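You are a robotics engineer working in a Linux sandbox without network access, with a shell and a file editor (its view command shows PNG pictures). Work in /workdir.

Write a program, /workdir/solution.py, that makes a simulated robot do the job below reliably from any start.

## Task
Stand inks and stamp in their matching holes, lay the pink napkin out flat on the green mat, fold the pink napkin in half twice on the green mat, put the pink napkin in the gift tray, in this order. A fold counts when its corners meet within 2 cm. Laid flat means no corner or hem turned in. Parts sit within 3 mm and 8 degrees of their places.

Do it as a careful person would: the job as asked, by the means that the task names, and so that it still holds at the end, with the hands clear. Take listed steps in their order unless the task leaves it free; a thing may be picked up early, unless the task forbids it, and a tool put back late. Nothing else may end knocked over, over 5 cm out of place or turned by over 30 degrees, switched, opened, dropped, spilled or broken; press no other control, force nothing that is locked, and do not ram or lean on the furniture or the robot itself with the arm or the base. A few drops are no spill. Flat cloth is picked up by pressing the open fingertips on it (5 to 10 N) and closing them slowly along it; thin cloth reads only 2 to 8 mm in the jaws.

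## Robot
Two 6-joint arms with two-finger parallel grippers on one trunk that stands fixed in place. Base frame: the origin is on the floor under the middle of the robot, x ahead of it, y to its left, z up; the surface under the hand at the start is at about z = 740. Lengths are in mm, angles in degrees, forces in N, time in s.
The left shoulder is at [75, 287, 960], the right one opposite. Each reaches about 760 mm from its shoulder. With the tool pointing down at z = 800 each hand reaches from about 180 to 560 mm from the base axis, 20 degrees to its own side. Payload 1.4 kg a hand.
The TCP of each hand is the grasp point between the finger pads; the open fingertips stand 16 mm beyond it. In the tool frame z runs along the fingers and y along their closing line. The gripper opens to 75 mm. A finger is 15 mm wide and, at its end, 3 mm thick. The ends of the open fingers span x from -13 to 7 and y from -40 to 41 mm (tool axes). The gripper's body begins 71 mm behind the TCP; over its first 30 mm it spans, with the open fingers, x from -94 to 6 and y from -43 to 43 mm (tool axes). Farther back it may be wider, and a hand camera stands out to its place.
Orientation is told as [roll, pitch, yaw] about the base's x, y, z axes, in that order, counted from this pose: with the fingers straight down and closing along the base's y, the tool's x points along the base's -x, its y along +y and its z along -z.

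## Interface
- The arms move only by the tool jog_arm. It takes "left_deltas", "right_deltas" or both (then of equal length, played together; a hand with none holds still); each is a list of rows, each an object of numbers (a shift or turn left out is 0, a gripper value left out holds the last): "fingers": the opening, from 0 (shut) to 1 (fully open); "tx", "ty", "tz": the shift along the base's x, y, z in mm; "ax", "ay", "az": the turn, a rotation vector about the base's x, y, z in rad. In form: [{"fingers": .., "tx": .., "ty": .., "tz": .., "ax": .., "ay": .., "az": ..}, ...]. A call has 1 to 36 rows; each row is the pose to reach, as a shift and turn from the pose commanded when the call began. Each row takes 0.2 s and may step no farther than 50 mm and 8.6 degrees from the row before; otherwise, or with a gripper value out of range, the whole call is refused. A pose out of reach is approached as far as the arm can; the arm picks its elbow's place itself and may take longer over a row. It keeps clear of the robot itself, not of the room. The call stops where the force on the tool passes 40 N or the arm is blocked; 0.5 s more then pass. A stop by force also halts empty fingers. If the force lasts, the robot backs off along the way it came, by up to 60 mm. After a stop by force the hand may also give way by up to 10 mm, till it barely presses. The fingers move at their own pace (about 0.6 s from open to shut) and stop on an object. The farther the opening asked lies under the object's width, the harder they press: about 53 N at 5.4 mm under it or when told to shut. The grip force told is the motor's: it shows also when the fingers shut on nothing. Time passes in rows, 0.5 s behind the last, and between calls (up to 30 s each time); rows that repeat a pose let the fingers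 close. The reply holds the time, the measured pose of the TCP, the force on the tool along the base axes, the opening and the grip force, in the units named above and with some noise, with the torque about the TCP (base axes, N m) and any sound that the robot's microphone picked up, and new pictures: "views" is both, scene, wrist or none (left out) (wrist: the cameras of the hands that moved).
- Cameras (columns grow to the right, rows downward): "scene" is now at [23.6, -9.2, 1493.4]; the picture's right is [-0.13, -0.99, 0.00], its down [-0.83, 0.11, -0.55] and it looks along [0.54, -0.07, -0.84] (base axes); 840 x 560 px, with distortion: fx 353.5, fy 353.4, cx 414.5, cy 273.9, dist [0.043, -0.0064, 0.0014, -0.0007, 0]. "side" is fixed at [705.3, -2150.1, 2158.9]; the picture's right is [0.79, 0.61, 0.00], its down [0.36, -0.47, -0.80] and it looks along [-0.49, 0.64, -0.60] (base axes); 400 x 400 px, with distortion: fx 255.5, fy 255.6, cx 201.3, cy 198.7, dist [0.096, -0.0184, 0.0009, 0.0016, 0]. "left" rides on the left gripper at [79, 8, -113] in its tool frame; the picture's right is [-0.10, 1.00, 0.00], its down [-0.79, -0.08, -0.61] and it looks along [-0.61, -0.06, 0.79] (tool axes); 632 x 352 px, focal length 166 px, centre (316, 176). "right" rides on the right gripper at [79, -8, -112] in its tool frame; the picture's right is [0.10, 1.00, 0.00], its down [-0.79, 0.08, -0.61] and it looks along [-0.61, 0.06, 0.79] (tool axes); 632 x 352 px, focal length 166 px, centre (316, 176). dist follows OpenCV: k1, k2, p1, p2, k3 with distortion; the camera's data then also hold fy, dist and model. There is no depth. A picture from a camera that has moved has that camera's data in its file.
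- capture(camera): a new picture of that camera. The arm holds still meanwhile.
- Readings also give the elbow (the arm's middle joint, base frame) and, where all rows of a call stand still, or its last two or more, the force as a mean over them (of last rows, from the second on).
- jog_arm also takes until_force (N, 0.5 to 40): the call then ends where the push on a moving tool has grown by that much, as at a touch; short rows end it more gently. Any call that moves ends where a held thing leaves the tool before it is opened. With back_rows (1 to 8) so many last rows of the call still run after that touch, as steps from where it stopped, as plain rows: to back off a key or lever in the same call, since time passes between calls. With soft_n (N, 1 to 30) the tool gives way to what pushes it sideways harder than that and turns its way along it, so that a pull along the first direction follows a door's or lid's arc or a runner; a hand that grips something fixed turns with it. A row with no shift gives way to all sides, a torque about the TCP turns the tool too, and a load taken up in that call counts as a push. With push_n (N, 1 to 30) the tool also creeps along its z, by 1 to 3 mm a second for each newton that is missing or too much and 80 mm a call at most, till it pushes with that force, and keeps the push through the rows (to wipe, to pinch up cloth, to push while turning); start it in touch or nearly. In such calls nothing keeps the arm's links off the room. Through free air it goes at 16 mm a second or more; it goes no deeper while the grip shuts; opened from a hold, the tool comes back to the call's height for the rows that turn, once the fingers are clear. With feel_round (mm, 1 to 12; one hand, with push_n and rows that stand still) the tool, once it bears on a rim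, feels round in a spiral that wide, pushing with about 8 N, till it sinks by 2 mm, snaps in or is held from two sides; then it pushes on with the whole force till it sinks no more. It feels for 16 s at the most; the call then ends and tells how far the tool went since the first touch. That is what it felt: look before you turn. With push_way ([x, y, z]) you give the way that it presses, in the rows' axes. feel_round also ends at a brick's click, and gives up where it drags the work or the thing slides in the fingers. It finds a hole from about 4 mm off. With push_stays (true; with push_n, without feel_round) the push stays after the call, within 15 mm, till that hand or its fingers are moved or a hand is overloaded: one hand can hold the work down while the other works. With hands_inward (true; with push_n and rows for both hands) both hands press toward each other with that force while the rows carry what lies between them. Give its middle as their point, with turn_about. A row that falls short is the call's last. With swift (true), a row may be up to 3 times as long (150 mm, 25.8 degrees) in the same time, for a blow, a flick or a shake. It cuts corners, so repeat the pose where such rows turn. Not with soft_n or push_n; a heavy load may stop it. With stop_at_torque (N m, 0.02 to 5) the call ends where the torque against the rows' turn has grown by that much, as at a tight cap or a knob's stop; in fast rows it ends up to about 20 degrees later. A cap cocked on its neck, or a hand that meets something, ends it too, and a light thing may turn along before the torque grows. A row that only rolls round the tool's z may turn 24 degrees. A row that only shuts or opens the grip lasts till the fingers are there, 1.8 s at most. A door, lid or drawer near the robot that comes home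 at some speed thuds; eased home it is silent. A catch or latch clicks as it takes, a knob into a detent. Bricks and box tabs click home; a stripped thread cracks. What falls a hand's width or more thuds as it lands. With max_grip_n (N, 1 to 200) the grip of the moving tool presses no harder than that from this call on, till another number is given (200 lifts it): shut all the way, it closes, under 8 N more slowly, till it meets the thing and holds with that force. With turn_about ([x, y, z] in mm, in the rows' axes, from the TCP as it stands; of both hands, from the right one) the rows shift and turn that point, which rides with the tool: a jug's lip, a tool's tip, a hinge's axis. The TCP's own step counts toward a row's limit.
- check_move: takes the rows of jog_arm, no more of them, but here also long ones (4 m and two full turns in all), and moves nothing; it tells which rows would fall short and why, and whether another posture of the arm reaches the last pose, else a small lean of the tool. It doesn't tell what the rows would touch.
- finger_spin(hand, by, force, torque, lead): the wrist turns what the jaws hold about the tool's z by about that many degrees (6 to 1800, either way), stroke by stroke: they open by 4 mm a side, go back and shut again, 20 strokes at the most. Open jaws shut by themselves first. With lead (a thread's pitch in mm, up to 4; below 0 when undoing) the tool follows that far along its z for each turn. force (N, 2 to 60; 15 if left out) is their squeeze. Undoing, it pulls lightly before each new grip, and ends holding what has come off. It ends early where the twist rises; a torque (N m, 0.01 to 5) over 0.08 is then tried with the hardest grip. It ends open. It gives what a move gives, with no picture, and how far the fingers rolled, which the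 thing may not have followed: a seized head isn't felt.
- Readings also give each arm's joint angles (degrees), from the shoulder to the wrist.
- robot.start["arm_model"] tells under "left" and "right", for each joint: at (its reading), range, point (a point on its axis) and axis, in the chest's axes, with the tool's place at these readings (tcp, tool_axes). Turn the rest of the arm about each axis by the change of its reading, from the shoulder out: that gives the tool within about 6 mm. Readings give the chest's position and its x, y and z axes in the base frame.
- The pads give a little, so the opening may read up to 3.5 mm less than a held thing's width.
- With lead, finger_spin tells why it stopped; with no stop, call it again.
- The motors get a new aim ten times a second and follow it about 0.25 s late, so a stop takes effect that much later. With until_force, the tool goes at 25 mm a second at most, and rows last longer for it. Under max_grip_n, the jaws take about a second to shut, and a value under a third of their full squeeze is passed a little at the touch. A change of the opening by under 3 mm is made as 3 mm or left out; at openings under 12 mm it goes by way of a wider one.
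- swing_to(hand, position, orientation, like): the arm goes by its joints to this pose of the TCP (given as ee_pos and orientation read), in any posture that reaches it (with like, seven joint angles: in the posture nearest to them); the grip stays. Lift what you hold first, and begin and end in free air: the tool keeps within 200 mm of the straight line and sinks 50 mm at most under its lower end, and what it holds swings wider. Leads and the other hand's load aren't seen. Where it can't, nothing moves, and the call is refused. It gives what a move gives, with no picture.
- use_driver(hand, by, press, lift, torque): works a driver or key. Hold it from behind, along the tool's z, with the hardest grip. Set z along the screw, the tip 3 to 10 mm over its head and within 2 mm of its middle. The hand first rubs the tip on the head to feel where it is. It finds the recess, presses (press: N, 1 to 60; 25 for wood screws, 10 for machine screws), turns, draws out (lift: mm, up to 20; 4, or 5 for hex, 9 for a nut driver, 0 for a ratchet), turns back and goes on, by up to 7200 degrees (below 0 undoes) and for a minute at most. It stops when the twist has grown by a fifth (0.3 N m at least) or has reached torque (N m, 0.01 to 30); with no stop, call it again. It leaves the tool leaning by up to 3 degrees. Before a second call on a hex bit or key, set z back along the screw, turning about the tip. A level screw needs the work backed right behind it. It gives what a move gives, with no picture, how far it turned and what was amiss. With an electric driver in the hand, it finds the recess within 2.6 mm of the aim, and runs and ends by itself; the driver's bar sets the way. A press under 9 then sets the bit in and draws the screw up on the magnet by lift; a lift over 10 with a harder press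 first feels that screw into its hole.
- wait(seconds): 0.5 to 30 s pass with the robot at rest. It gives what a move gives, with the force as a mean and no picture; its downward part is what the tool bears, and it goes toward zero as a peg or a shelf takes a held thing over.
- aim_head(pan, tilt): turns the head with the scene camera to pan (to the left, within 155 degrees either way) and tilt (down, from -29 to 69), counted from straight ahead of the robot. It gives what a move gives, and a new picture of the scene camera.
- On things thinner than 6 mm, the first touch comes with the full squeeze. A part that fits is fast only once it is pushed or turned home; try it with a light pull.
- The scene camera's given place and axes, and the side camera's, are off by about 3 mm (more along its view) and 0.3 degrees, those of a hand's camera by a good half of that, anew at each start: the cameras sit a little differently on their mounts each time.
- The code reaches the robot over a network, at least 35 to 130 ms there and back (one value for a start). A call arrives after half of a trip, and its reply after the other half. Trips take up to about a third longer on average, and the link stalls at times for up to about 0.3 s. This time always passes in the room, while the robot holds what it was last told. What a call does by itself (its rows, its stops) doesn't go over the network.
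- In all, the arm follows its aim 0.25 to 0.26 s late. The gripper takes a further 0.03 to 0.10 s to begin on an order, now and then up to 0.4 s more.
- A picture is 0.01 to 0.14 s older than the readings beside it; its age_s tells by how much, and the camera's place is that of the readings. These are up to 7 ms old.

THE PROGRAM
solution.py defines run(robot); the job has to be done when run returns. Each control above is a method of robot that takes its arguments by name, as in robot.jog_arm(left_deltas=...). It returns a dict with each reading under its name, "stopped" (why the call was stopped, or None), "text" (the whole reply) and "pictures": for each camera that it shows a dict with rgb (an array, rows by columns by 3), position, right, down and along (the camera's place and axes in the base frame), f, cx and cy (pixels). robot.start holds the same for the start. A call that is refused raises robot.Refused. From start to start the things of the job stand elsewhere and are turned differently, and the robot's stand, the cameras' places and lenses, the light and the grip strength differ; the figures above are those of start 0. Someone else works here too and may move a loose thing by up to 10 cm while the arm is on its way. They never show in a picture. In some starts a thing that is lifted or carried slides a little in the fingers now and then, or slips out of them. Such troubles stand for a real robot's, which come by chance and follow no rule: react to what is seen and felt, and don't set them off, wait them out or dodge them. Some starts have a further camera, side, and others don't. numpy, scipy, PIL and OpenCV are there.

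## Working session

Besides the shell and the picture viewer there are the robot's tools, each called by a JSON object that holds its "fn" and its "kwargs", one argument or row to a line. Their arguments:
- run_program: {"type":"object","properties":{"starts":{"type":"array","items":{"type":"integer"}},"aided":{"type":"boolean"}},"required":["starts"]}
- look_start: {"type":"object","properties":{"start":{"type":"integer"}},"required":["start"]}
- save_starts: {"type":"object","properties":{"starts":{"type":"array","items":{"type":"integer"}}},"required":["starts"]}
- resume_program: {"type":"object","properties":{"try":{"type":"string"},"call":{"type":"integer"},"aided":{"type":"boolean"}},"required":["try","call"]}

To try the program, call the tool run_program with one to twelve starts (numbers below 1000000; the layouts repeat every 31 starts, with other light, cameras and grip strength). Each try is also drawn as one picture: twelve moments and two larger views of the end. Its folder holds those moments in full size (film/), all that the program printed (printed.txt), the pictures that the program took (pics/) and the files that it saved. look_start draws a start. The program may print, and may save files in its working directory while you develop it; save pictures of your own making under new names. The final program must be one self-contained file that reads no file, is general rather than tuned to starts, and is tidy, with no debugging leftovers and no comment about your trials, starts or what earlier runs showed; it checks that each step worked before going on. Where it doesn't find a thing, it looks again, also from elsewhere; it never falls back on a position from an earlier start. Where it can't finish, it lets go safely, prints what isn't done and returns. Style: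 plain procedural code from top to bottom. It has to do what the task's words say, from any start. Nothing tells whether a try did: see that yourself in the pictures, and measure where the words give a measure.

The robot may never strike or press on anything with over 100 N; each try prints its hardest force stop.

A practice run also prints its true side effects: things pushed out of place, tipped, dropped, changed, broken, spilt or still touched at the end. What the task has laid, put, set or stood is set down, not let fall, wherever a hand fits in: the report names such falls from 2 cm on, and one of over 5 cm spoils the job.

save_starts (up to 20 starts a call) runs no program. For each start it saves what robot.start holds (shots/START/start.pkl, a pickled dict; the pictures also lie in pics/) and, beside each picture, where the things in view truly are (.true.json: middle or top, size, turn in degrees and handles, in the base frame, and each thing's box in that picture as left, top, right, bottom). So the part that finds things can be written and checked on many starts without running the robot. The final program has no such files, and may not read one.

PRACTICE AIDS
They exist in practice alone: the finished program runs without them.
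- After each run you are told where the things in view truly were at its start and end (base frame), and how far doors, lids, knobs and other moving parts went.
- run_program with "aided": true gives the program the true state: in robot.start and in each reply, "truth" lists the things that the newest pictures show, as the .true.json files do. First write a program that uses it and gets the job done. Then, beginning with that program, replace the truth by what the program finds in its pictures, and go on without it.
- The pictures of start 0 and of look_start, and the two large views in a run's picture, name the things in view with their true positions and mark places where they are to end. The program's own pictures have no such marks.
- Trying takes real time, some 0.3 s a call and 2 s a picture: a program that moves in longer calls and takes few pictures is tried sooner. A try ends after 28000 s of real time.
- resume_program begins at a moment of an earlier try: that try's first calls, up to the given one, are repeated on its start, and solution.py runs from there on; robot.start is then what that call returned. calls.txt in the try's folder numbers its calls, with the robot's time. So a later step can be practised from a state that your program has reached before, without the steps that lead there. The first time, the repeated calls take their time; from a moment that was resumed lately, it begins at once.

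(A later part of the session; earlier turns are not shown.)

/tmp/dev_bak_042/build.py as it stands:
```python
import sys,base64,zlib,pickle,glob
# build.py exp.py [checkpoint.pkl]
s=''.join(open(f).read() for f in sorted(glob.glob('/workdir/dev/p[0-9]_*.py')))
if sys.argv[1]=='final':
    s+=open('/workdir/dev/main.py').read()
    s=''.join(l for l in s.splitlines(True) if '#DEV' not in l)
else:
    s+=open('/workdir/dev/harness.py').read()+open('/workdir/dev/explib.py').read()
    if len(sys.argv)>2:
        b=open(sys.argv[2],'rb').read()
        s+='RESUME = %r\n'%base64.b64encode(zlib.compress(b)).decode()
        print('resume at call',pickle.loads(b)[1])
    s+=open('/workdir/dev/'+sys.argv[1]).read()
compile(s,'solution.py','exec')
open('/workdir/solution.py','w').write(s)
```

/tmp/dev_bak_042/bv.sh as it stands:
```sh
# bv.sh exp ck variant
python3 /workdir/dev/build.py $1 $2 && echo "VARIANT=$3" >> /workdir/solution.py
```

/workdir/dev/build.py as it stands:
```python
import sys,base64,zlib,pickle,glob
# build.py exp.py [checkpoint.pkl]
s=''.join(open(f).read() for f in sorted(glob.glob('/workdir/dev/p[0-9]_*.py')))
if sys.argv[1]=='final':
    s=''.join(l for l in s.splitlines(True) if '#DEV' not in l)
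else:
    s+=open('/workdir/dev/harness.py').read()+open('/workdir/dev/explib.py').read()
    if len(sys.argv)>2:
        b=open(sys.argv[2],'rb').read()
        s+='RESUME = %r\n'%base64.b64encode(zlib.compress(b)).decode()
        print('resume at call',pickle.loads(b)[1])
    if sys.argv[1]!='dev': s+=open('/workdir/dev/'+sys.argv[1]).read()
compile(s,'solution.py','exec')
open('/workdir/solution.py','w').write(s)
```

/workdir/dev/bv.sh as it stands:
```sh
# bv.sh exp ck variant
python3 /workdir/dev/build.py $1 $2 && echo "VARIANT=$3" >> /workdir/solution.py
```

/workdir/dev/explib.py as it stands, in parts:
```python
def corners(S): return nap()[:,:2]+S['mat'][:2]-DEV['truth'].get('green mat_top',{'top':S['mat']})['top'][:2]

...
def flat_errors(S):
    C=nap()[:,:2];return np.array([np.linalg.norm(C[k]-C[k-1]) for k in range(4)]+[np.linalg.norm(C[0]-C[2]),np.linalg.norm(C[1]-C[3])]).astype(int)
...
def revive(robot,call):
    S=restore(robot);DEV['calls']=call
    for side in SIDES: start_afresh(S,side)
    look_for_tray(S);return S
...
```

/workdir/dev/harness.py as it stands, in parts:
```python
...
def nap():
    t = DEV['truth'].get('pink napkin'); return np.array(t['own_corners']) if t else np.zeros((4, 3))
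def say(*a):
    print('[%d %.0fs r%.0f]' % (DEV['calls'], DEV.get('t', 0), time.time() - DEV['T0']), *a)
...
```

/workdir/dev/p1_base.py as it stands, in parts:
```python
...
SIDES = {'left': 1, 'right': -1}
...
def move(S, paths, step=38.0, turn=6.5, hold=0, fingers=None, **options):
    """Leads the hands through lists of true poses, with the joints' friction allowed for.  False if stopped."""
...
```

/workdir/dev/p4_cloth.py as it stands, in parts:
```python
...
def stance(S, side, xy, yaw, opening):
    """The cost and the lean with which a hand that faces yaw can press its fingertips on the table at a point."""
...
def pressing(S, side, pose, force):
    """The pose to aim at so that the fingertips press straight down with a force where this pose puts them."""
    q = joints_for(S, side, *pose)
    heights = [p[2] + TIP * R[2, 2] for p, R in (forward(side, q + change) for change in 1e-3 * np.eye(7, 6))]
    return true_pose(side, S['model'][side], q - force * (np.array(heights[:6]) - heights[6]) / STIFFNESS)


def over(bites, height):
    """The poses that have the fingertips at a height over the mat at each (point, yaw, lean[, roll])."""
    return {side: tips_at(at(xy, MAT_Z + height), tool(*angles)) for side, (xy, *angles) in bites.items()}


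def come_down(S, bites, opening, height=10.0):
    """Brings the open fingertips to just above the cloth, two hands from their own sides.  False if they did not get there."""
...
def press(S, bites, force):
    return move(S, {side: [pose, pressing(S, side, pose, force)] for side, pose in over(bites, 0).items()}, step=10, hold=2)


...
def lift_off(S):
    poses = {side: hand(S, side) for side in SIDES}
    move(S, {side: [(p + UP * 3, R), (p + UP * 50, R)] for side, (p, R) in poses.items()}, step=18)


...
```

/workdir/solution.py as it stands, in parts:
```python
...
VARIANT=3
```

View /tmp/a.png

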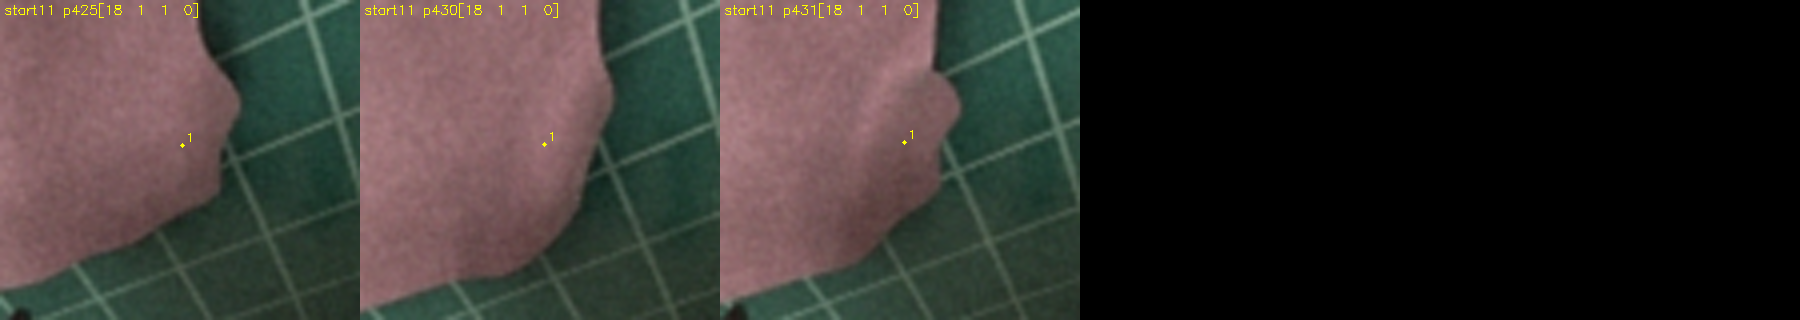

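```bash
cd /workdir; cat > dev/exp58.py <<'EOF'
def zs(S,tag):
    C=corners(S);say(tag,'z',(nap()[:,2]-742).round(1).tolist(),C.round().astype(int).tolist(),flat_errors(S))
def drag(S,spots,shifts,step=8,force=4):
    bites={}
    for side,xy in spots.items():
        yaw=-SIDES[side]*25;bites[side]=(xy,yaw,max(stance(S,side,xy+d,yaw,24)[1] for d in [0]+list(shifts)))
    come_down(S,bites,24);press(S,bites,force)
    for d in shifts:
        move(S,{side:pressing(S,side,pose,force) for side,pose in over({s:(b[0]+d,*b[1:]) for s,b in bites.items()},0).items()},step=step,hold=1);zs(S,'  dragged %s'%d)
    lift_off(S)
def run(robot):
    S=revive(robot,411)
    try:
        zs(S,'start');C=corners(S);say(S['mat'])
        if VARIANT==1:
            drag(S,{'left':C[1]+[-25,-30],'right':C[2]+[-35,38]},[np.array([105,0])]);C=corners(S)
            drag(S,{'left':C[0]+[35,-38],'right':C[3]+[35,38]},[np.array([-d,0]) for d in (20,40,60,90)])
        if VARIANT==2:
            drag(S,{'left':C[1]+[-25,-30],'right':C[2]+[-35,38]},[np.array([60,0])]);C=corners(S)
            drag(S,{'left':C[0]+[35,-38],'right':C[3]+[35,38]},[np.array([-d,-d]) for d in (25,50)],step=30)
        zs(S,'after')
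    except Exception: print(traceback.format_exc())
EOF
sh dev/bv.sh exp58.py runs/082_start11/ck_parts.pkl 1
```

```text
resume at call 306
```

{"fn": "resume_program", "kwargs": {
  "try": "082_start11",
  "call": 411,
  "aided": true
}}

```text
start 11: the program ran to its end; ended at 664 s after 28 calls; force stops 0; side effects: none; picture: runs/087_start11/film.png
truly, at the start (base frame, mm): gift tray middle [479.0, 272.0, 755.0], turned -105.0 degrees; blue ink bottle middle [481.0, -333.0, 769.0], turned -167.0 degrees; red ink bottle middle [375.0, -333.0, 769.0], turned 103.0 degrees; yellow ink bottle middle [283.0, -252.0, 769.0], turned 163.0 degrees; green ink bottle middle [399.0, -273.0, 769.0], turned -94.0 degrees; snowflake stamp middle [241.0, -376.0, 767.0], turned -6.0 degrees; pink napkin middle [539.0, -152.0, 758.0], its own corners [[510.0, -65.0, 744.0], [503.0, -162.0, 741.0], [554.0, -315.0, 741.0], [601.0, -90.0, 743.0]], 28% lying open; green mat top [425.0, 50.0, 742.0], turned -90.0 degrees; gift tray top [509.0, 263.0, 746.0], turned -105.0 degrees; green album page middle [346.0, -465.0, 755.0], turned -87.0 degrees; purple album page middle [432.0, -465.0, 755.0], turned -88.0 degrees; ribbed drying rest middle [435.0, -465.0, 746.0], turned -90.0 degrees; red album page middle [518.0, -465.0, 755.0], turned -91.0 degrees
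truly, at the end (base frame, mm): gift tray middle [462.0, 422.0, 753.0], turned -108.0 degrees; blue ink bottle middle [386.0, 531.0, 773.0], turned -57.0 degrees; red ink bottle middle [374.0, 493.0, 773.0], turned 132.0 degrees; yellow ink bottle middle [362.0, 456.0, 773.0], turned 180.0 degrees; green ink bottle middle [350.0, 419.0, 773.0], turned -76.0 degrees; snowflake stamp middle [338.0, 380.0, 771.0], turned 86.0 degrees; pink napkin middle [405.0, 13.0, 743.0], its own corners [[265.0, 183.0, 756.0], [576.0, 147.0, 743.0], [546.0, -159.0, 745.0], [235.0, -123.0, 743.0]], 98% lying open; green mat top [425.0, 50.0, 742.0], turned -90.0 degrees; gift tray top [491.0, 413.0, 744.0], turned -108.0 degrees; green album page middle [346.0, -465.0, 755.0], turned -87.0 degrees; purple album page middle [432.0, -465.0, 755.0], turned -88.0 degrees; ribbed drying rest middle [435.0, -465.0, 746.0], turned -90.0 degrees
[414 624s r3] start z [18.0, 1.0, 1.0, 0.0] [[247, 169], [537, 143], [533, -157], [226, -123]] [292 291 300 308 433 409]
[414 624s r3] [428.7  46.7  -0. ]
[423 641s r22]   dragged [105   0] z [17.0, -1.0, 4.0, 1.0] [[348, 179], [639, 129], [630, -149], [317, -121]] [301 295 278 314 432 407]
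[433 657s r39]   dragged [-20   0] z [17.0, -1.0, 1.0, 1.0] [[343, 179], [635, 130], [616, -164], [305, -124]] [305 296 294 313 438 416]
[434 659s r43]   dragged [-40   0] z [15.0, -1.0, 1.0, 1.0] [[318, 183], [621, 135], [596, -160], [285, -125]] [309 306 296 312 441 424]
[435 660s r45]   dragged [-60   0] z [15.0, 1.0, 1.0, 1.0] [[299, 181], [609, 140], [573, -167], [262, -126]] [309 312 309 313 442 437]
NOTE 436 ["right hand out of reach, approached as far as the arm can: row 4 (row 4: the arm would meet the robot's body; short by 6.0 mm and 1.0 degrees)"]
[438 663s r52]   dragged [-90   0] z [13.0, 1.0, 3.0, 1.0] [[269, 181], [580, 144], [550, -162], [239, -125]] [307 313 307 313 443 434]
[439 664s r54] after z [14.0, 1.0, 3.0, 1.0] [[269, 180], [580, 144], [550, -162], [239, -126]] [307 313 307 313 442 434]
```

```bash
cd /workdir; sh dev/bv.sh exp58.py runs/082_start11/ck_parts.pkl 2
```

```text
resume at call 306
```

{"fn": "resume_program", "kwargs": {
  "try": "082_start11",
  "call": 411,
  "aided": true
}}

```text
start 11: the program ran to its end; ended at 661 s after 26 calls; force stops 0; side effects: none; picture: runs/088_start11/film.png
truly, at the start (base frame, mm): gift tray middle [479.0, 272.0, 755.0], turned -105.0 degrees; blue ink bottle middle [481.0, -333.0, 769.0], turned -167.0 degrees; red ink bottle middle [375.0, -333.0, 769.0], turned 103.0 degrees; yellow ink bottle middle [283.0, -252.0, 769.0], turned 163.0 degrees; green ink bottle middle [399.0, -273.0, 769.0], turned -94.0 degrees; snowflake stamp middle [241.0, -376.0, 767.0], turned -6.0 degrees; pink napkin middle [539.0, -152.0, 758.0], its own corners [[510.0, -65.0, 744.0], [503.0, -162.0, 741.0], [554.0, -315.0, 741.0], [601.0, -90.0, 743.0]], 28% lying open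; green mat top [425.0, 50.0, 742.0], turned -90.0 degrees; gift tray top [509.0, 263.0, 746.0], turned -105.0 degrees; green album page middle [346.0, -465.0, 755.0], turned -87.0 degrees; purple album page middle [432.0, -465.0, 755.0], turned -88.0 degrees; ribbed drying rest middle [435.0, -465.0, 746.0], turned -90.0 degrees; red album page middle [518.0, -465.0, 755.0], turned -91.0 degrees
truly, at the end (base frame, mm): gift tray middle [462.0, 422.0, 753.0], turned -108.0 degrees; blue ink bottle middle [386.0, 531.0, 773.0], turned -57.0 degrees; red ink bottle middle [374.0, 493.0, 773.0], turned 132.0 degrees; yellow ink bottle middle [362.0, 456.0, 773.0], turned 180.0 degrees; green ink bottle middle [350.0, 419.0, 773.0], turned -76.0 degrees; snowflake stamp middle [338.0, 380.0, 771.0], turned 86.0 degrees; pink napkin middle [408.0, -5.0, 744.0], its own corners [[263.0, 154.0, 758.0], [559.0, 124.0, 743.0], [556.0, -172.0, 741.0], [242.0, -147.0, 743.0]], 97% lying open; green mat top [425.0, 50.0, 742.0], turned -90.0 degrees; gift tray top [491.0, 413.0, 744.0], turned -108.0 degrees; green album page middle [346.0, -465.0, 755.0], turned -87.0 degrees; purple album page middle [432.0, -465.0, 755.0], turned -88.0 degrees; ribbed drying rest middle [435.0, -465.0, 746.0], turned -90.0 degrees; red album page middle [518.0, -465.0, 755.0], turned -91.0 degrees
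[414 624s r4] start z [18.0, 1.0, 1.0, 0.0] [[247, 169], [537, 143], [533, -157], [226, -123]] [292 291 300 308 433 409]
[414 624s r4] [428.7  46.7  -0. ]
[423 640s r30]   dragged [60  0] z [18.0, 1.0, 2.0, 1.0] [[295, 174], [585, 135], [582, -155], [270, -124]] [299 292 290 313 436 407]
[433 657s r52]   dragged [-25 -25] z [17.0, 1.0, 0.0, 1.0] [[280, 164], [574, 129], [569, -167], [255, -141]] [306 296 296 315 439 417]
NOTE 434 ["right hand out of reach, approached as far as the arm can: row 1 (row 1: the arm would meet the robot's body; short by 6.0 mm and 0.0 degrees)"]
[436 659s r60]   dragged [-50 -50] z [18.0, 1.0, -1.0, 1.0] [[268, 150], [563, 122], [560, -175], [246, -151]] [301 296 297 314 436 418]
[437 661s r62] after z [16.0, 1.0, -1.0, 1.0] [[267, 151], [563, 121], [560, -175], [246, -150]] [301 297 296 314 438 417]
```

```bash
cd /workdir; wc -l dev/p*.py dev/harness.py dev/explib.py; cat dev/p1_base.py
```

```text
   592 dev/p1_base.py
   183 dev/p2_see.py
   481 dev/p3_parts.py
   584 dev/p4_cloth.py
   161 dev/p5_fold.py
   195 dev/p6_tray.py
    49 dev/p7_main.py
    18 dev/pk.py
    22 dev/plan.py
    54 dev/harness.py
    48 dev/explib.py
  2387 total
"""Stands the inks and the stamp in the gift tray, lays the napkin flat, folds it twice and puts it in the tray.

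Lengths are in mm and angles in radians unless a name or a comment says degrees.  A pose is (position, rotation
matrix).  S is the dict that holds the robot, its last reply and all that has been measured so far.
"""
import itertools

import cv2
import numpy as np
from scipy.ndimage import gaussian_filter1d, map_coordinates, maximum_filter1d
from scipy.optimize import least_squares
from scipy.spatial.transform import Rotation

# ---------------------------------------------------------------- the arms

SIDES = {'left': 1, 'right': -1}
DOWN = np.diag([-1.0, 1.0, -1.0])
UP = np.array([0.0, 0.0, 1.0])
JOINT_POINTS = np.array([[60, 0, 919], [80, 0, 960], [80, 0, 1224], [325, 0, 1284], [325, 0, 1210], [325, 0, 1210.0]])
JOINT_AXES = np.array([[0, 0, 1], [0, 1, 0], [0, 1, 0], [0, 1, 0], [1, 0, 0], [0, 0, 1.0]])
HOME_TCP = np.array([281, 0, 1043.7])
JOINT_LOW = np.radians([-140, -80, -68, -172, -80, -112])
JOINT_HIGH = np.radians([140, 110, 80, -5, 80, 112])
BACKLASH = np.radians([0.17, 0.05, 0.02, 0.02, 0.12, 0.07])
STIFFNESS = np.array([80, 80, 80, 10, 10, 10.0])
JOINT_LAG = np.array([0, 0, 0, 0.45, 0.45, 0.45])
TIP = 16.0


def rot(vector):
    return cv2.Rodrigues(np.asarray(vector, float))[0]


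def rotvec(R):
    return Rotation.from_matrix(R).as_rotvec()


def unit(v):
    return np.asarray(v, float) / (np.linalg.norm(v, axis=-1, keepdims=True) + 1e-12)


def heading(v):
    return np.degrees(np.arctan2(v[1], v[0]))


def toward(degrees):
    return np.array([np.cos(np.radians(degrees)), np.sin(np.radians(degrees))])


def wrap(degrees, period=360):
    return (degrees + period / 2) % period - period / 2


def at(xy, z):
    return np.array([xy[0], xy[1], z], float)


def grid(*ranges):
    return np.array(list(itertools.product(*ranges)), float)


def tool(yaw=0.0, lean=0.0, roll=0.0):
    """Fingers down, the hand facing yaw, the fingers leaning ahead by lean and to the left by roll (degrees)."""
    yaw, lean, roll = np.radians([yaw, lean, roll])
    return rot([0, 0, yaw]) @ rot([roll, 0, 0]) @ rot([0, -lean, 0]) @ DOWN


def arm_base(side):
    return np.array([60.0, 300.0 * SIDES[side]])


def forward(side, q):
    R, t = np.eye(3), np.array([0.0, 300.0 * SIDES[side], 0.0])
    for point, axis, angle in zip(JOINT_POINTS, JOINT_AXES, q):
        turn = rot(axis * angle)
        t, R = R @ (point - turn @ point) + t, R @ turn
    return R @ HOME_TCP + t, R @ DOWN


def inverse(side, p, R):
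    """Joint angles for a pose; the arm is taken as stretched where the pose is too far."""
    wrist = p + R @ [-44, 0, -166.3] - at(arm_base(side), 960)
    pan = np.arctan2(wrist[1], wrist[0])
    M = rot([0, 0, -pan]) @ R @ DOWN
    pitch, tilt, spin = np.arctan2(M[0, 2], M[2, 2]), -np.arcsin(np.clip(M[1, 2], -1, 1)), np.arctan2(M[1, 0], M[1, 1])
    r, z = np.hypot(wrist[0], wrist[1]) - 20 + 74 * np.sin(pitch), wrist[2] + 74 * np.cos(pitch)
    upper, fore, span = 264.0, np.hypot(245, 60), np.hypot(r, z)
    shoulder = np.arctan2(r, z) - np.arccos(np.clip((upper ** 2 + span ** 2 - fore ** 2) / (2 * upper * span), -1, 1))
    slope = np.arctan2(r - upper * np.sin(shoulder), z - upper * np.cos(shoulder)) - np.arctan2(245, 60)
    return np.array([pan, shoulder, slope - shoulder, pitch - slope, tilt, spin])


def read_pose(reply, side):
    R = Rotation.from_euler('xyz', reply[side + '_orientation'], degrees=True).as_matrix() @ DOWN
    return np.array(reply[side + '_ee_pos'], float), R


def true_pose(side, model, q):
    """Where the tool is at these joint readings; model holds joint offsets (degrees), base shift, camera errors."""
    p, R = forward(side, q + np.radians(model[:6]))
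    return p + model[6:9], R


def joints_for(S, side, p, R):
    model = S['model'][side]
    return inverse(side, p - model[6:9], R) - np.radians(model[:6])


def margin(S, side, p, R):
    """Degrees that the joints have left to their limits at a pose; below 0 it is out of reach."""
    q = joints_for(S, side, p, R)
    return np.degrees(min((q - JOINT_LOW).min(), (JOINT_HIGH - q).min()))


def joints_read(S, side):
    return inverse(side, *read_pose(S['reply'], side))


def joints_now(S, side):
    q = joints_read(S, side)
    return q - BACKLASH * np.tanh((S['command'][side] - q) / 0.003)


def hand(S, side):
    return true_pose(side, S['model'][side], joints_now(S, side))


def friction(q):
    """By how much each joint's command has to lead it before it moves."""
    reach = 264 * np.sin(q[1]) + 130
    return np.radians([0.25, 0.35 + 0.0042 * max(reach, 60), 1.0, 0.7, 0.85, 0.75])


# ---------------------------------------------------------------- moving

class Trouble(Exception):
    """The job cannot be carried on."""


def send(S, plans, fingers=None, **options):
    """Plays rows of commanded joint angles, one list for each side, and keeps track of the command."""
    count = len(next(iter(plans.values())))
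    for first in range(0, count, 36):
        rows = {}
        for side, plan in plans.items():
            p0, R0 = forward(side, S['command'][side])
            rows[side + '_deltas'] = []
            for k in range(first, min(first + 36, count)):
                p, R = forward(side, plan[k])
                row = dict(zip(('tx', 'ty', 'tz', 'ax', 'ay', 'az'), map(float, np.r_[p - p0, rotvec(R @ R0.T)])))
                if fingers and side in fingers:
                    openings = np.atleast_1d(fingers[side])
                    row['fingers'] = float(np.clip(openings[min(k, len(openings) - 1)] / 75, 0, 1))
                rows[side + '_deltas'].append(row)
        if first + 36 < count:
            S['reply'] = S['robot'].jog_arm(**rows, **dict(options, views='none'))
        else:
            S['reply'] = S['robot'].jog_arm(**rows, **dict({'views': 'none'}, **options))
        for side, plan in plans.items():
            S['command'][side] = plan[min(first + 36, count) - 1]
        if S['reply']['stopped']:
            print('stopped:', S['reply']['stopped'])
            for side in plans:
                S['command'][side] = joints_read(S, side)
                S['aim'][side] = hand(S, side)
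            return False
        if 'out of reach' in S['reply']['text']:
            for side in plans:
                start_afresh(S, side)
            return False
    return True


def start_afresh(S, side):
    """Makes the command known again, after the robot has changed it by itself, by swinging to where the hand is."""
    reply = S['reply']
    S['command'][side] = joints_read(S, side)
    try:
        S['reply'] = S['robot'].swing_to(hand=side, position=list(reply[side + '_ee_pos']), like=list(reply[side + '_joint angles']),
                                         orientation=list(reply[side + '_orientation']))
        S['astray'].discard(side)
    except S['robot'].Refused:
        S['astray'].add(side)
        say('swing refused', side)  #DEV
    S['aim'][side] = hand(S, side)


def between(a, b, share):
    return a[0] + (b[0] - a[0]) * share, rot(rotvec(b[1] @ a[1].T) * share) @ a[1]


def move(S, paths, step=38.0, turn=6.5, hold=0, fingers=None, **options):
    """Leads the hands through lists of true poses, with the joints' friction allowed for.  False if stopped."""
    paths = {side: [S['aim'][side]] + (path if isinstance(path, list) else [path]) for side, path in paths.items()}
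    poses = {side: [] for side in paths}
    for k in range(len(next(iter(paths.values()))) - 1):
        need = max(max(np.linalg.norm(path[k + 1][0] - path[k][0]) / step,
                       np.degrees(np.linalg.norm(rotvec(path[k + 1][1] @ path[k][1].T))) / turn) for path in paths.values())
        count = max(1, int(np.ceil(need - 1e-6)))
        for side, path in paths.items():
            poses[side] += [between(path[k], path[k + 1], (i + 1) / count) for i in range(count)]
    plans = {}
    for side, path in paths.items():
        last = joints_read(S, side)
        lead = S['command'][side] - last
        plans[side] = []
        angles = [np.clip(joints_for(S, side, *pose), JOINT_LOW, JOINT_HIGH) for pose in poses[side]]
        for q, after in zip(angles, angles[1:] + angles[-1:]):
            limit = friction(q)
            lead = np.clip(lead + np.clip(5 * (q - last), -0.7 * limit, 0.7 * limit), -limit, limit)
            plans[side].append(q + lead + JOINT_LAG * (after - q))
            last = q
        plans[side] += plans[side][-1:] * hold
        S['aim'][side] = path[-1]
    return send(S, in_small_steps(S, plans), fingers, **options)


def in_small_steps(S, plans):
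    """Splits any row that is longer than the robot accepts."""
    def too_long(side, rows):
        poses = [forward(side, q) for q in rows]
        return any(np.linalg.norm(p1 - p0) > 48.5 or np.degrees(np.linalg.norm(rotvec(R1 @ R0.T))) > 8.3
                   for (p0, R0), (p1, R1) in zip(poses, poses[1:]))

    result = {side: [S['command'][side]] for side in plans}
    for k in range(len(next(iter(plans.values())))):
        count = 2
        while any(too_long(side, np.linspace(result[side][-1], plan[k], count)) for side, plan in plans.items()):
            count += 1
        for side, plan in plans.items():
            result[side] += list(np.linspace(result[side][-1], plan[k], count)[1:])
    return {side: rows[1:] for side, rows in result.items()}


def miss(S, side):
    """How far the fingertips are from where they are meant to be."""
    (p, R), (p_aim, R_aim) = hand(S, side), S['aim'][side]
    return p + TIP * R[:, 2] - p_aim - TIP * R_aim[:, 2]


def settle(S, sides, within=1.5, tries=4):
    """Works off what friction has left between the hands and their aims, the slant of the closing line included."""
    for _ in range(tries):
        plans = {}
        for side in sides:
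            slant = np.degrees(hand(S, side)[1][2, 1] - S['aim'][side][1][2, 1])
            if max(np.linalg.norm(miss(S, side)), 4 * abs(slant)) > within:
                goal, q = joints_for(S, side, *S['aim'][side]), joints_read(S, side)
                error = goal - joints_now(S, side)
                way, lead = np.sign(error), S['command'][side] - q
                wanted = q + error + way * np.clip(way * lead, 0.65 * friction(q), friction(q) + np.radians(1.5))
                plans[side] = [np.where(np.abs(error) > np.radians(0.08), wanted, S['command'][side])] * 2
        if not plans or not send(S, in_small_steps(S, plans)):
            break


def tips_at(point, R):
    """The pose that puts the fingertips at a point."""
    return np.asarray(point, float) - TIP * R[:, 2], R


def reaching(S, side, point, yaw=None, lean=10, spare=10, roll=0):
    """Yaw and lean, as near to the wished ones as reach allows, for the fingertips at a point; None if too far."""
    bearing = heading(point[:2] - arm_base(side))
    yaw = bearing if yaw is None else bearing + wrap(yaw - bearing)
    options = [(extra + 45 * share * abs(yaw - bearing) / 30, yaw + share * (bearing - yaw), lean + extra)
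               for share in np.linspace(0, 1, 6) for extra in range(0, 90 - int(lean), 3)]
    for _, turned, leaned in sorted(options):
        if margin(S, side, *tips_at(point, tool(turned, leaned, roll))) > spare:
            return turned, leaned
    return None


def grip(S, openings, rows=3, **options):
    """Moves the fingers to these openings (mm) with the arms at rest."""
    return send(S, {side: [S['command'][side]] * rows for side in openings}, openings, **options)


def width(S, side):
    return S['reply'][side + '_width']


def parked(side):
    return np.array([270.0, 300.0 if side == 'left' else -400.0, 1130.0]), tool(0 if side == 'left' else -25, 35)


def park(S, sides=tuple(SIDES), **options):
    return move(S, {side: parked(side) for side in sides}, step=44, **options)


# ---------------------------------------------------------------- cameras

def camera_axes(pic):
    u, _, v = np.linalg.svd(np.array([pic['right'], pic['down'], pic['along']], float).T)
    return u @ v


def placed(pic, p, R):
    return dict(pic, position=np.asarray(p, float), right=R[:, 0], down=R[:, 1], along=R[:, 2])


def nudged(pic, x):
    return placed(pic, pic['position'] + x[:3], rot(np.radians(x[3:6])) @ camera_axes(pic))


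def project(pic, points):
    c = (np.asarray(points, float) - pic['position']) @ np.array([pic['right'], pic['down'], pic['along']], float).T
    depth = np.maximum(c[..., 2], 1e-3)
    x, y = c[..., 0] / depth, c[..., 1] / depth
    if 'dist' in pic:
        k1, k2, p1, p2, k3 = pic['dist']
        r2 = np.minimum(x * x + y * y, 3.0)
        k = 1 + r2 * (k1 + r2 * (k2 + r2 * k3))
        x, y = x * k + 2 * p1 * x * y + p2 * (r2 + 2 * x * x), y * k + p1 * (r2 + 2 * y * y) + 2 * p2 * x * y
    return np.stack([x * pic['f'] + pic['cx'], y * pic.get('fy', pic['f']) + pic['cy']], -1)


def rays(pic, pixels):
    K = np.array([[pic['f'], 0, pic['cx']], [0, pic.get('fy', pic['f']), pic['cy']], [0, 0, 1]])
    flat = np.asarray(pixels, float).reshape(-1, 1, 2)
    flat = cv2.undistortPoints(flat, K, np.array(pic.get('dist', np.zeros(5)), float)).reshape(-1, 2)
    return np.c_[flat, np.ones(len(flat))] @ camera_axes(pic).T


def on_plane(pic, pixels, z):
    d = rays(pic, pixels)
    return pic['position'] + d * ((z - pic['position'][2]) / np.minimum(d[:, 2], -1e-3))[:, None]


def in_picture(pic, pixels, border=2):
    height, breadth = pic['rgb'].shape[:2]
    return ((pixels >= border) & (pixels <= [breadth - 1 - border, height - 1 - border])).all(-1)


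def sample(image, pixels):
    """The image's values at any array of pixel positions."""
    flat = np.asarray(pixels, float).reshape(-1, 2)
    layers = image[..., None] if image.ndim == 2 else image
    values = np.stack([map_coordinates(layers[..., c], flat.T[::-1], output=np.float32, order=1, mode='nearest')
                       for c in range(layers.shape[2])], -1)
    return values.reshape(np.shape(pixels)[:-1] + image.shape[2:])


def mounted(pic, mount, side, model, q):
    """A hand camera's picture with the place that the arm's model gives it."""
    p, R = true_pose(side, model, q)
    return placed(pic, p + R @ (mount[0] + model[9:12]), R @ rot(np.radians(model[12:15])) @ mount[1])


def hand_picture(S, side):
    """A new picture of a hand's camera, placed where that camera truly is."""
    S['reply'] = S['robot'].jog_arm(**{side + '_deltas': [{}]}, views='wrist')
    pic = S['reply']['pictures'][side]
    p, R = read_pose(S['reply'], side)
    S['mount'][side] = R.T @ (np.array(pic['position'], float) - p), R.T @ camera_axes(pic)
    return dict(mounted(pic, S['mount'][side], side, S['model'][side], joints_now(S, side)), side=side,
                white=S['white'].get(side))


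def head_picture(S):
    pic = S['robot'].capture(camera='scene')['pictures']['scene']
    return nudged(dict(pic, position=np.array(pic['position'], float), white=S['white'].get('head')), S['head error'])


# ---------------------------------------------------------------- the mat, and calibrating on its grid

TABLE_Z = 740.0
MAT_Z = 742.0
MAT_SIZE = np.array([380.0, 420.0])
GRID_SHARE = 0.9434


def to_frame(frame, points):
    """Points in a flat frame (x, y, turn)."""
    c, s = np.cos(frame[2]), np.sin(frame[2])
    return (np.asarray(points, float)[..., :2] - frame[:2]) @ np.array([[c, -s], [s, c]])


def from_frame(frame, points, z):
    c, s = np.cos(frame[2]), np.sin(frame[2])
    xy = np.asarray(points, float) @ np.array([[c, s], [-s, c]]) + frame[:2]
    return np.concatenate([xy, np.broadcast_to(z, xy.shape[:-1])[..., None]], -1)


def smooth(pic, sigma=1.0):
    return cv2.GaussianBlur(pic['rgb'].astype(np.float32), (0, 0), sigma)


def square(size):
    return np.ones((size, size), np.uint8)


def mat_mask(pic):
    red, green, blue = np.moveaxis(smooth(pic), -1, 0)
    mask = (((green - red) / (green + red + 20) > 0.09) & (green > 0.95 * blue)).astype(np.uint8)
    mask = cv2.morphologyEx(cv2.morphologyEx(mask, cv2.MORPH_CLOSE, square(5)), cv2.MORPH_OPEN, square(5))
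    count, labels, stats, _ = cv2.connectedComponentsWithStats(mask)
    if count < 2:
        return mask
    return np.isin(labels, 1 + np.flatnonzero(stats[1:, 4] > 0.1 * stats[1:, 4].max())).astype(np.uint8)


def mat_rim(pic, mask):
    """Pixels where the mat borders on the bare table."""
    outlines = cv2.findContours(mask, cv2.RETR_EXTERNAL, cv2.CHAIN_APPROX_NONE)[0]
    if not outlines:
        return np.zeros((0, 2))
    rim = np.vstack([outline[:, 0] for outline in outlines]).astype(float)
    rim = rim[in_picture(pic, rim, 5)][::2]
    soft = cv2.GaussianBlur(mask.astype(np.float32), (0, 0), 2)
    inward = sample(np.dstack([cv2.Sobel(soft, -1, 1, 0), cv2.Sobel(soft, -1, 0, 1)]), rim)
    inward /= np.linalg.norm(inward, axis=1)[:, None] + 1e-6
    image = smooth(pic)
    greenness = (image[..., 1] - image[..., 0]) / (image[..., 1] + image[..., 0] + 20)
    sharp = sample(greenness, rim + 2.5 * inward) - sample(greenness, rim - 2.5 * inward) > 0.12
    red, green, blue = sample(image, rim - 4 * inward).T
    bare = (green > 0.95 * np.median(image[..., 1][mask > 0])) & (red + blue < 2.14 * green) & (blue > 0.64 * red)
    return rim[sharp & bare]


def off_rim(mat, points):
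    return (np.abs(to_frame(mat, points)) - MAT_SIZE / 2).max(-1)


def softened(errors, scale):
    return np.sign(errors) * scale * np.sqrt(np.log1p((errors / scale) ** 2))


def grid_marks(pic, mat, mask, reach):
    """Points of the mat's grid lines, the pixels where those lines show, and the lines' normals in the picture."""
    lines = np.linspace(-0.5, 0.5, 17) * GRID_SHARE
    middles = (lines[1:] + lines[:-1]) / 2
    a, b = [v.ravel() for v in np.meshgrid(lines, np.r_[middles - 0.01, middles + 0.01])]
    marks, across = np.r_[np.c_[a, b], np.c_[b, a]] * MAT_SIZE, np.repeat(np.eye(2), len(a), 0)
    offsets = np.arange(-11, 11.01, 0.5)
    scans = project(pic, from_frame(mat, marks[:, None] + across[:, None] * offsets[:, None], MAT_Z))
    along = project(pic, from_frame(mat, marks + across[:, ::-1], MAT_Z)) - scans[:, 22]
    normals = along[:, ::-1] * [-1, 1] / (np.linalg.norm(along, axis=1)[:, None] + 1e-9)
    usable = in_picture(pic, scans).all(1) & (np.abs(((scans[:, 24] - scans[:, 22]) * normals).sum(1)) > 0.25)
    marks, scans, normals = marks[usable], scans[usable], normals[usable]
    light = smooth(pic, 0.7)[..., :2].sum(2)
    profiles = map_coordinates(light - cv2.GaussianBlur(light, (0, 0), 1.8), [scans[..., 1], scans[..., 0]], order=3)
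    n, i = np.arange(len(marks)), np.argmax(np.where(np.abs(offsets) <= reach, profiles, -99), 1).clip(1, 43)
    before, peak, after = profiles[n, i - 1], profiles[n, i], profiles[n, i + 1]
    shift = np.clip(0.5 * (before - after) / np.minimum(before - 2 * peak + after, -1e-6), -1, 1)
    found = scans[n, i] + shift[:, None] * (scans[n, i + 1] - scans[n, i - 1]) / 2
    good = (peak > 2.5) & (peak >= before) & (peak >= after) & (sample(cv2.erode(mask, square(5)), found) > 0.5)
    return marks[good], found[good], normals[good]


def find_mat(pic):
    """The mat's frame and the head camera's small error, or None."""
    mask = mat_mask(pic)
    rim_pixels = mat_rim(pic, mask)
    if len(rim_pixels) < 60:
        return None
    rim = on_plane(pic, rim_pixels, MAT_Z)
    inside = on_plane(pic, np.argwhere(mask)[::7, ::-1], MAT_Z)[:, :2].astype(np.float32)
    middle, _, turn = cv2.minAreaRect(inside)
    best = None
    for quarter in (0, 90):
        mat = np.r_[middle, np.radians(wrap(turn + quarter, 180))]
        for scale in (10, 2):
            mat = least_squares(lambda m: softened(off_rim(m, rim), scale), mat, x_scale=[1, 1, 0.01]).x
        x = np.r_[np.zeros(6), mat]
        for reach, scale in ((10, 2), (6, 0.6), (3, 0.3)):
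            marks, found, normals = grid_marks(nudged(pic, x), x[6:], mask, reach)
            fit = least_squares(lambda v: np.r_[softened(((project(nudged(pic, v), from_frame(v[6:], marks, MAT_Z))
                                                           - found) * normals).sum(1), scale),
                                                v[:6] / [3, 3, 4, 0.3, 0.3, 0.3] * 0.4], x, x_scale='jac')
            x = fit.x
        score = np.sum(np.abs(fit.fun[:-6]) < 0.35)
        on_rim = np.mean(np.abs(off_rim(x[6:], on_plane(nudged(pic, x), rim_pixels, MAT_Z))) < 8)
        if score > max(150, 0.7 * len(marks)) and on_rim > 0.75 and (best is None or score > best[0]):
            best = score, x[6:], x[:6]
    return best and best[1:]


def place_by_mat(pic, mat, rough):
    """The picture with its camera placed by the mat's grid, or None.  rough: the rim is matched first."""
    mask = mat_mask(pic)
    rim = mat_rim(pic, mask)
    if rough:
        rim = rim[np.abs(off_rim(mat, on_plane(pic, rim, MAT_Z))) < 80] if len(rim) else rim
        if len(rim) < 40:
            return None
        weight = 250 / np.linalg.norm(on_plane(pic, rim, MAT_Z) - pic['position'], axis=1)
        x = np.zeros(6)
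        for scale in (20, 6, 2):
            x = least_squares(lambda v: np.r_[0.3 * softened(off_rim(mat, on_plane(nudged(pic, v), rim, MAT_Z)) * weight,
                                                             scale), v / [4, 4, 4, 2.5, 2.5, 2.5]], x).x
        pic = nudged(pic, x)
    for reach, scale in ((10, 2), (8, 1), (5, 0.4), (3, 0.3))[0 if rough else 2:]:
        marks, found, normals = grid_marks(pic, mat, mask, reach)
        if len(marks) < 150:
            return None
        points = from_frame(mat, marks, MAT_Z)
        fit = least_squares(lambda v: np.r_[((project(nudged(pic, v), points) - found) * normals).sum(1), v * 0.03],
                            np.zeros(6), loss='cauchy', f_scale=scale)
        pic = nudged(pic, fit.x)
    if np.mean(np.abs(fit.fun[:-6]) < 0.5) < 0.85:
        return None
    if rough and np.mean(np.abs(off_rim(mat, on_plane(pic, rim, MAT_Z))) > 12) > 0.15:
        return None
    return pic


def table_white(pic, mat):
    """The colour in which this camera shows the white table round the mat."""
    points = from_frame(mat, grid(np.arange(-220, 300, 15), np.arange(-400, 400, 15)), TABLE_Z)
    pixels = project(pic, points[off_rim(mat, points) > 15])
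    colours = sample(smooth(pic), pixels[in_picture(pic, pixels)])
    colours = colours[(colours.min(1) > 0.62 * colours.max(1)) & (colours.max(1) < 252)]
    if len(colours) < 10:
        return np.full(3, 200, np.float32)
    return np.median(colours[colours[:, 1] > 0.7 * np.percentile(colours[:, 1], 80)], 0)


def learn_from(S, side, pic, rough=False):
    """Improves the arm's model by a hand picture that shows the mat.  False if the grid was not found."""
    seen = place_by_mat(pic, S['mat'], rough)
    if seen is None:
        return False
    S['sightings'][side].append((joints_now(S, side), seen['position'], camera_axes(seen)))
    mount = S['mount'][side]

    def errors(model):
        parts = [model / np.r_[0.6, 1, 1.2, 3, 3, 3, 12, 12, 8, 1.5, 1.5, 2.5, 0.25, 0.25, 0.25] * 0.6]
        for q, position, axes in S['sightings'][side][-24:]:
            guess = mounted({}, mount, side, model, q)
            turn = rotvec(camera_axes(guess) @ axes.T)
            shift = guess['position'] - position + np.cross(turn, -axes @ mount[1].T @ mount[0])
            parts.append(softened(np.r_[shift, 5 * np.degrees(turn)], 8 if rough else 2))
        return np.concatenate(parts)

    goal = joints_for(S, side, *S['aim'][side])
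    S['model'][side] = least_squares(errors, S['model'][side]).x
    S['aim'][side] = true_pose(side, S['model'][side], goal)
    return True


def calibrate(S, side):
    """Shows the mat to a hand's camera from several sides and fits the arm's model to it."""
    sign, whites = SIDES[side], []
    views = [(20, 70, 930, 0, 5, 0), (110, 0, 900, 45, 28, 0), (30, -60, 880, -15, 15, 0), (-40, 40, 850, -55, 0, 8),
             (-60, 130, 840, 20, 0, -10), (120, 130, 850, -30, 30, 0), (0, 0, 960, 0, 10, 0), (50, 100, 900, 30, 15, 0)]
    for count, (ahead, aside, z, turn, lean, roll) in enumerate(views):
        if count >= 6 and len(S['sightings'][side]) >= 5:
            break
        p = np.array([S['mat'][0] + ahead, np.clip(S['mat'][1] + sign * aside, -150, 150), z])
        p[1] = sign * max(sign * p[1], -70)
        bearing = heading(p[:2] - arm_base(side))
        for extra in range(0, 40, 4):
            R = tool(bearing, lean + extra, sign * roll) @ rot([0, 0, np.radians(sign * turn + bearing / 2)])
            if margin(S, side, p, R) > 8:
                break
            p[:2] -= 8 * toward(bearing)
        move(S, {side: (p, R)}, step=44, hold=1, fingers={side: 75})
        pic = hand_picture(S, side)
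        learn_from(S, side, pic, rough=True)
        whites.append(table_white(pic, S['mat']))
    S['white'][side] = np.median(whites, 0)
    if len(S['sightings'][side]) < 3:
        raise Trouble(f'the {side} hand camera does not find the grid of the mat')


def begin(robot):
    S = {'robot': robot, 'reply': robot.start, 'head error': np.zeros(6), 'mount': {}, 'white': {}, 'astray': set(),
         'model': {side: np.zeros(15) for side in SIDES}, 'sightings': {side: [] for side in SIDES}, 'let go at': [],
         'dice': np.random.default_rng(0)}
    S['command'] = {side: joints_read(S, side) for side in SIDES}
    S['aim'] = {side: hand(S, side) for side in SIDES}
    return S


def get_ready(S):
    """Clears the head's view, finds the mat and calibrates both arms on it."""
    park(S)
    for pan, tilt in ((0, 58), (0, 52), (10, 60), (-10, 60)):
        S['reply'] = S['robot'].aim_head(pan=pan, tilt=tilt)
        pic = S['reply']['pictures']['scene']
        found = find_mat(dict(pic, position=np.array(pic['position'], float)))
        if found:
            break
    else:
        raise Trouble('the green mat is not in view')
    S['mat'], S['head error'] = found
    S['white']['head'] = table_white(pic, S['mat'])
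    for side in SIDES:
        calibrate(S, side)
        park(S, [side])
```

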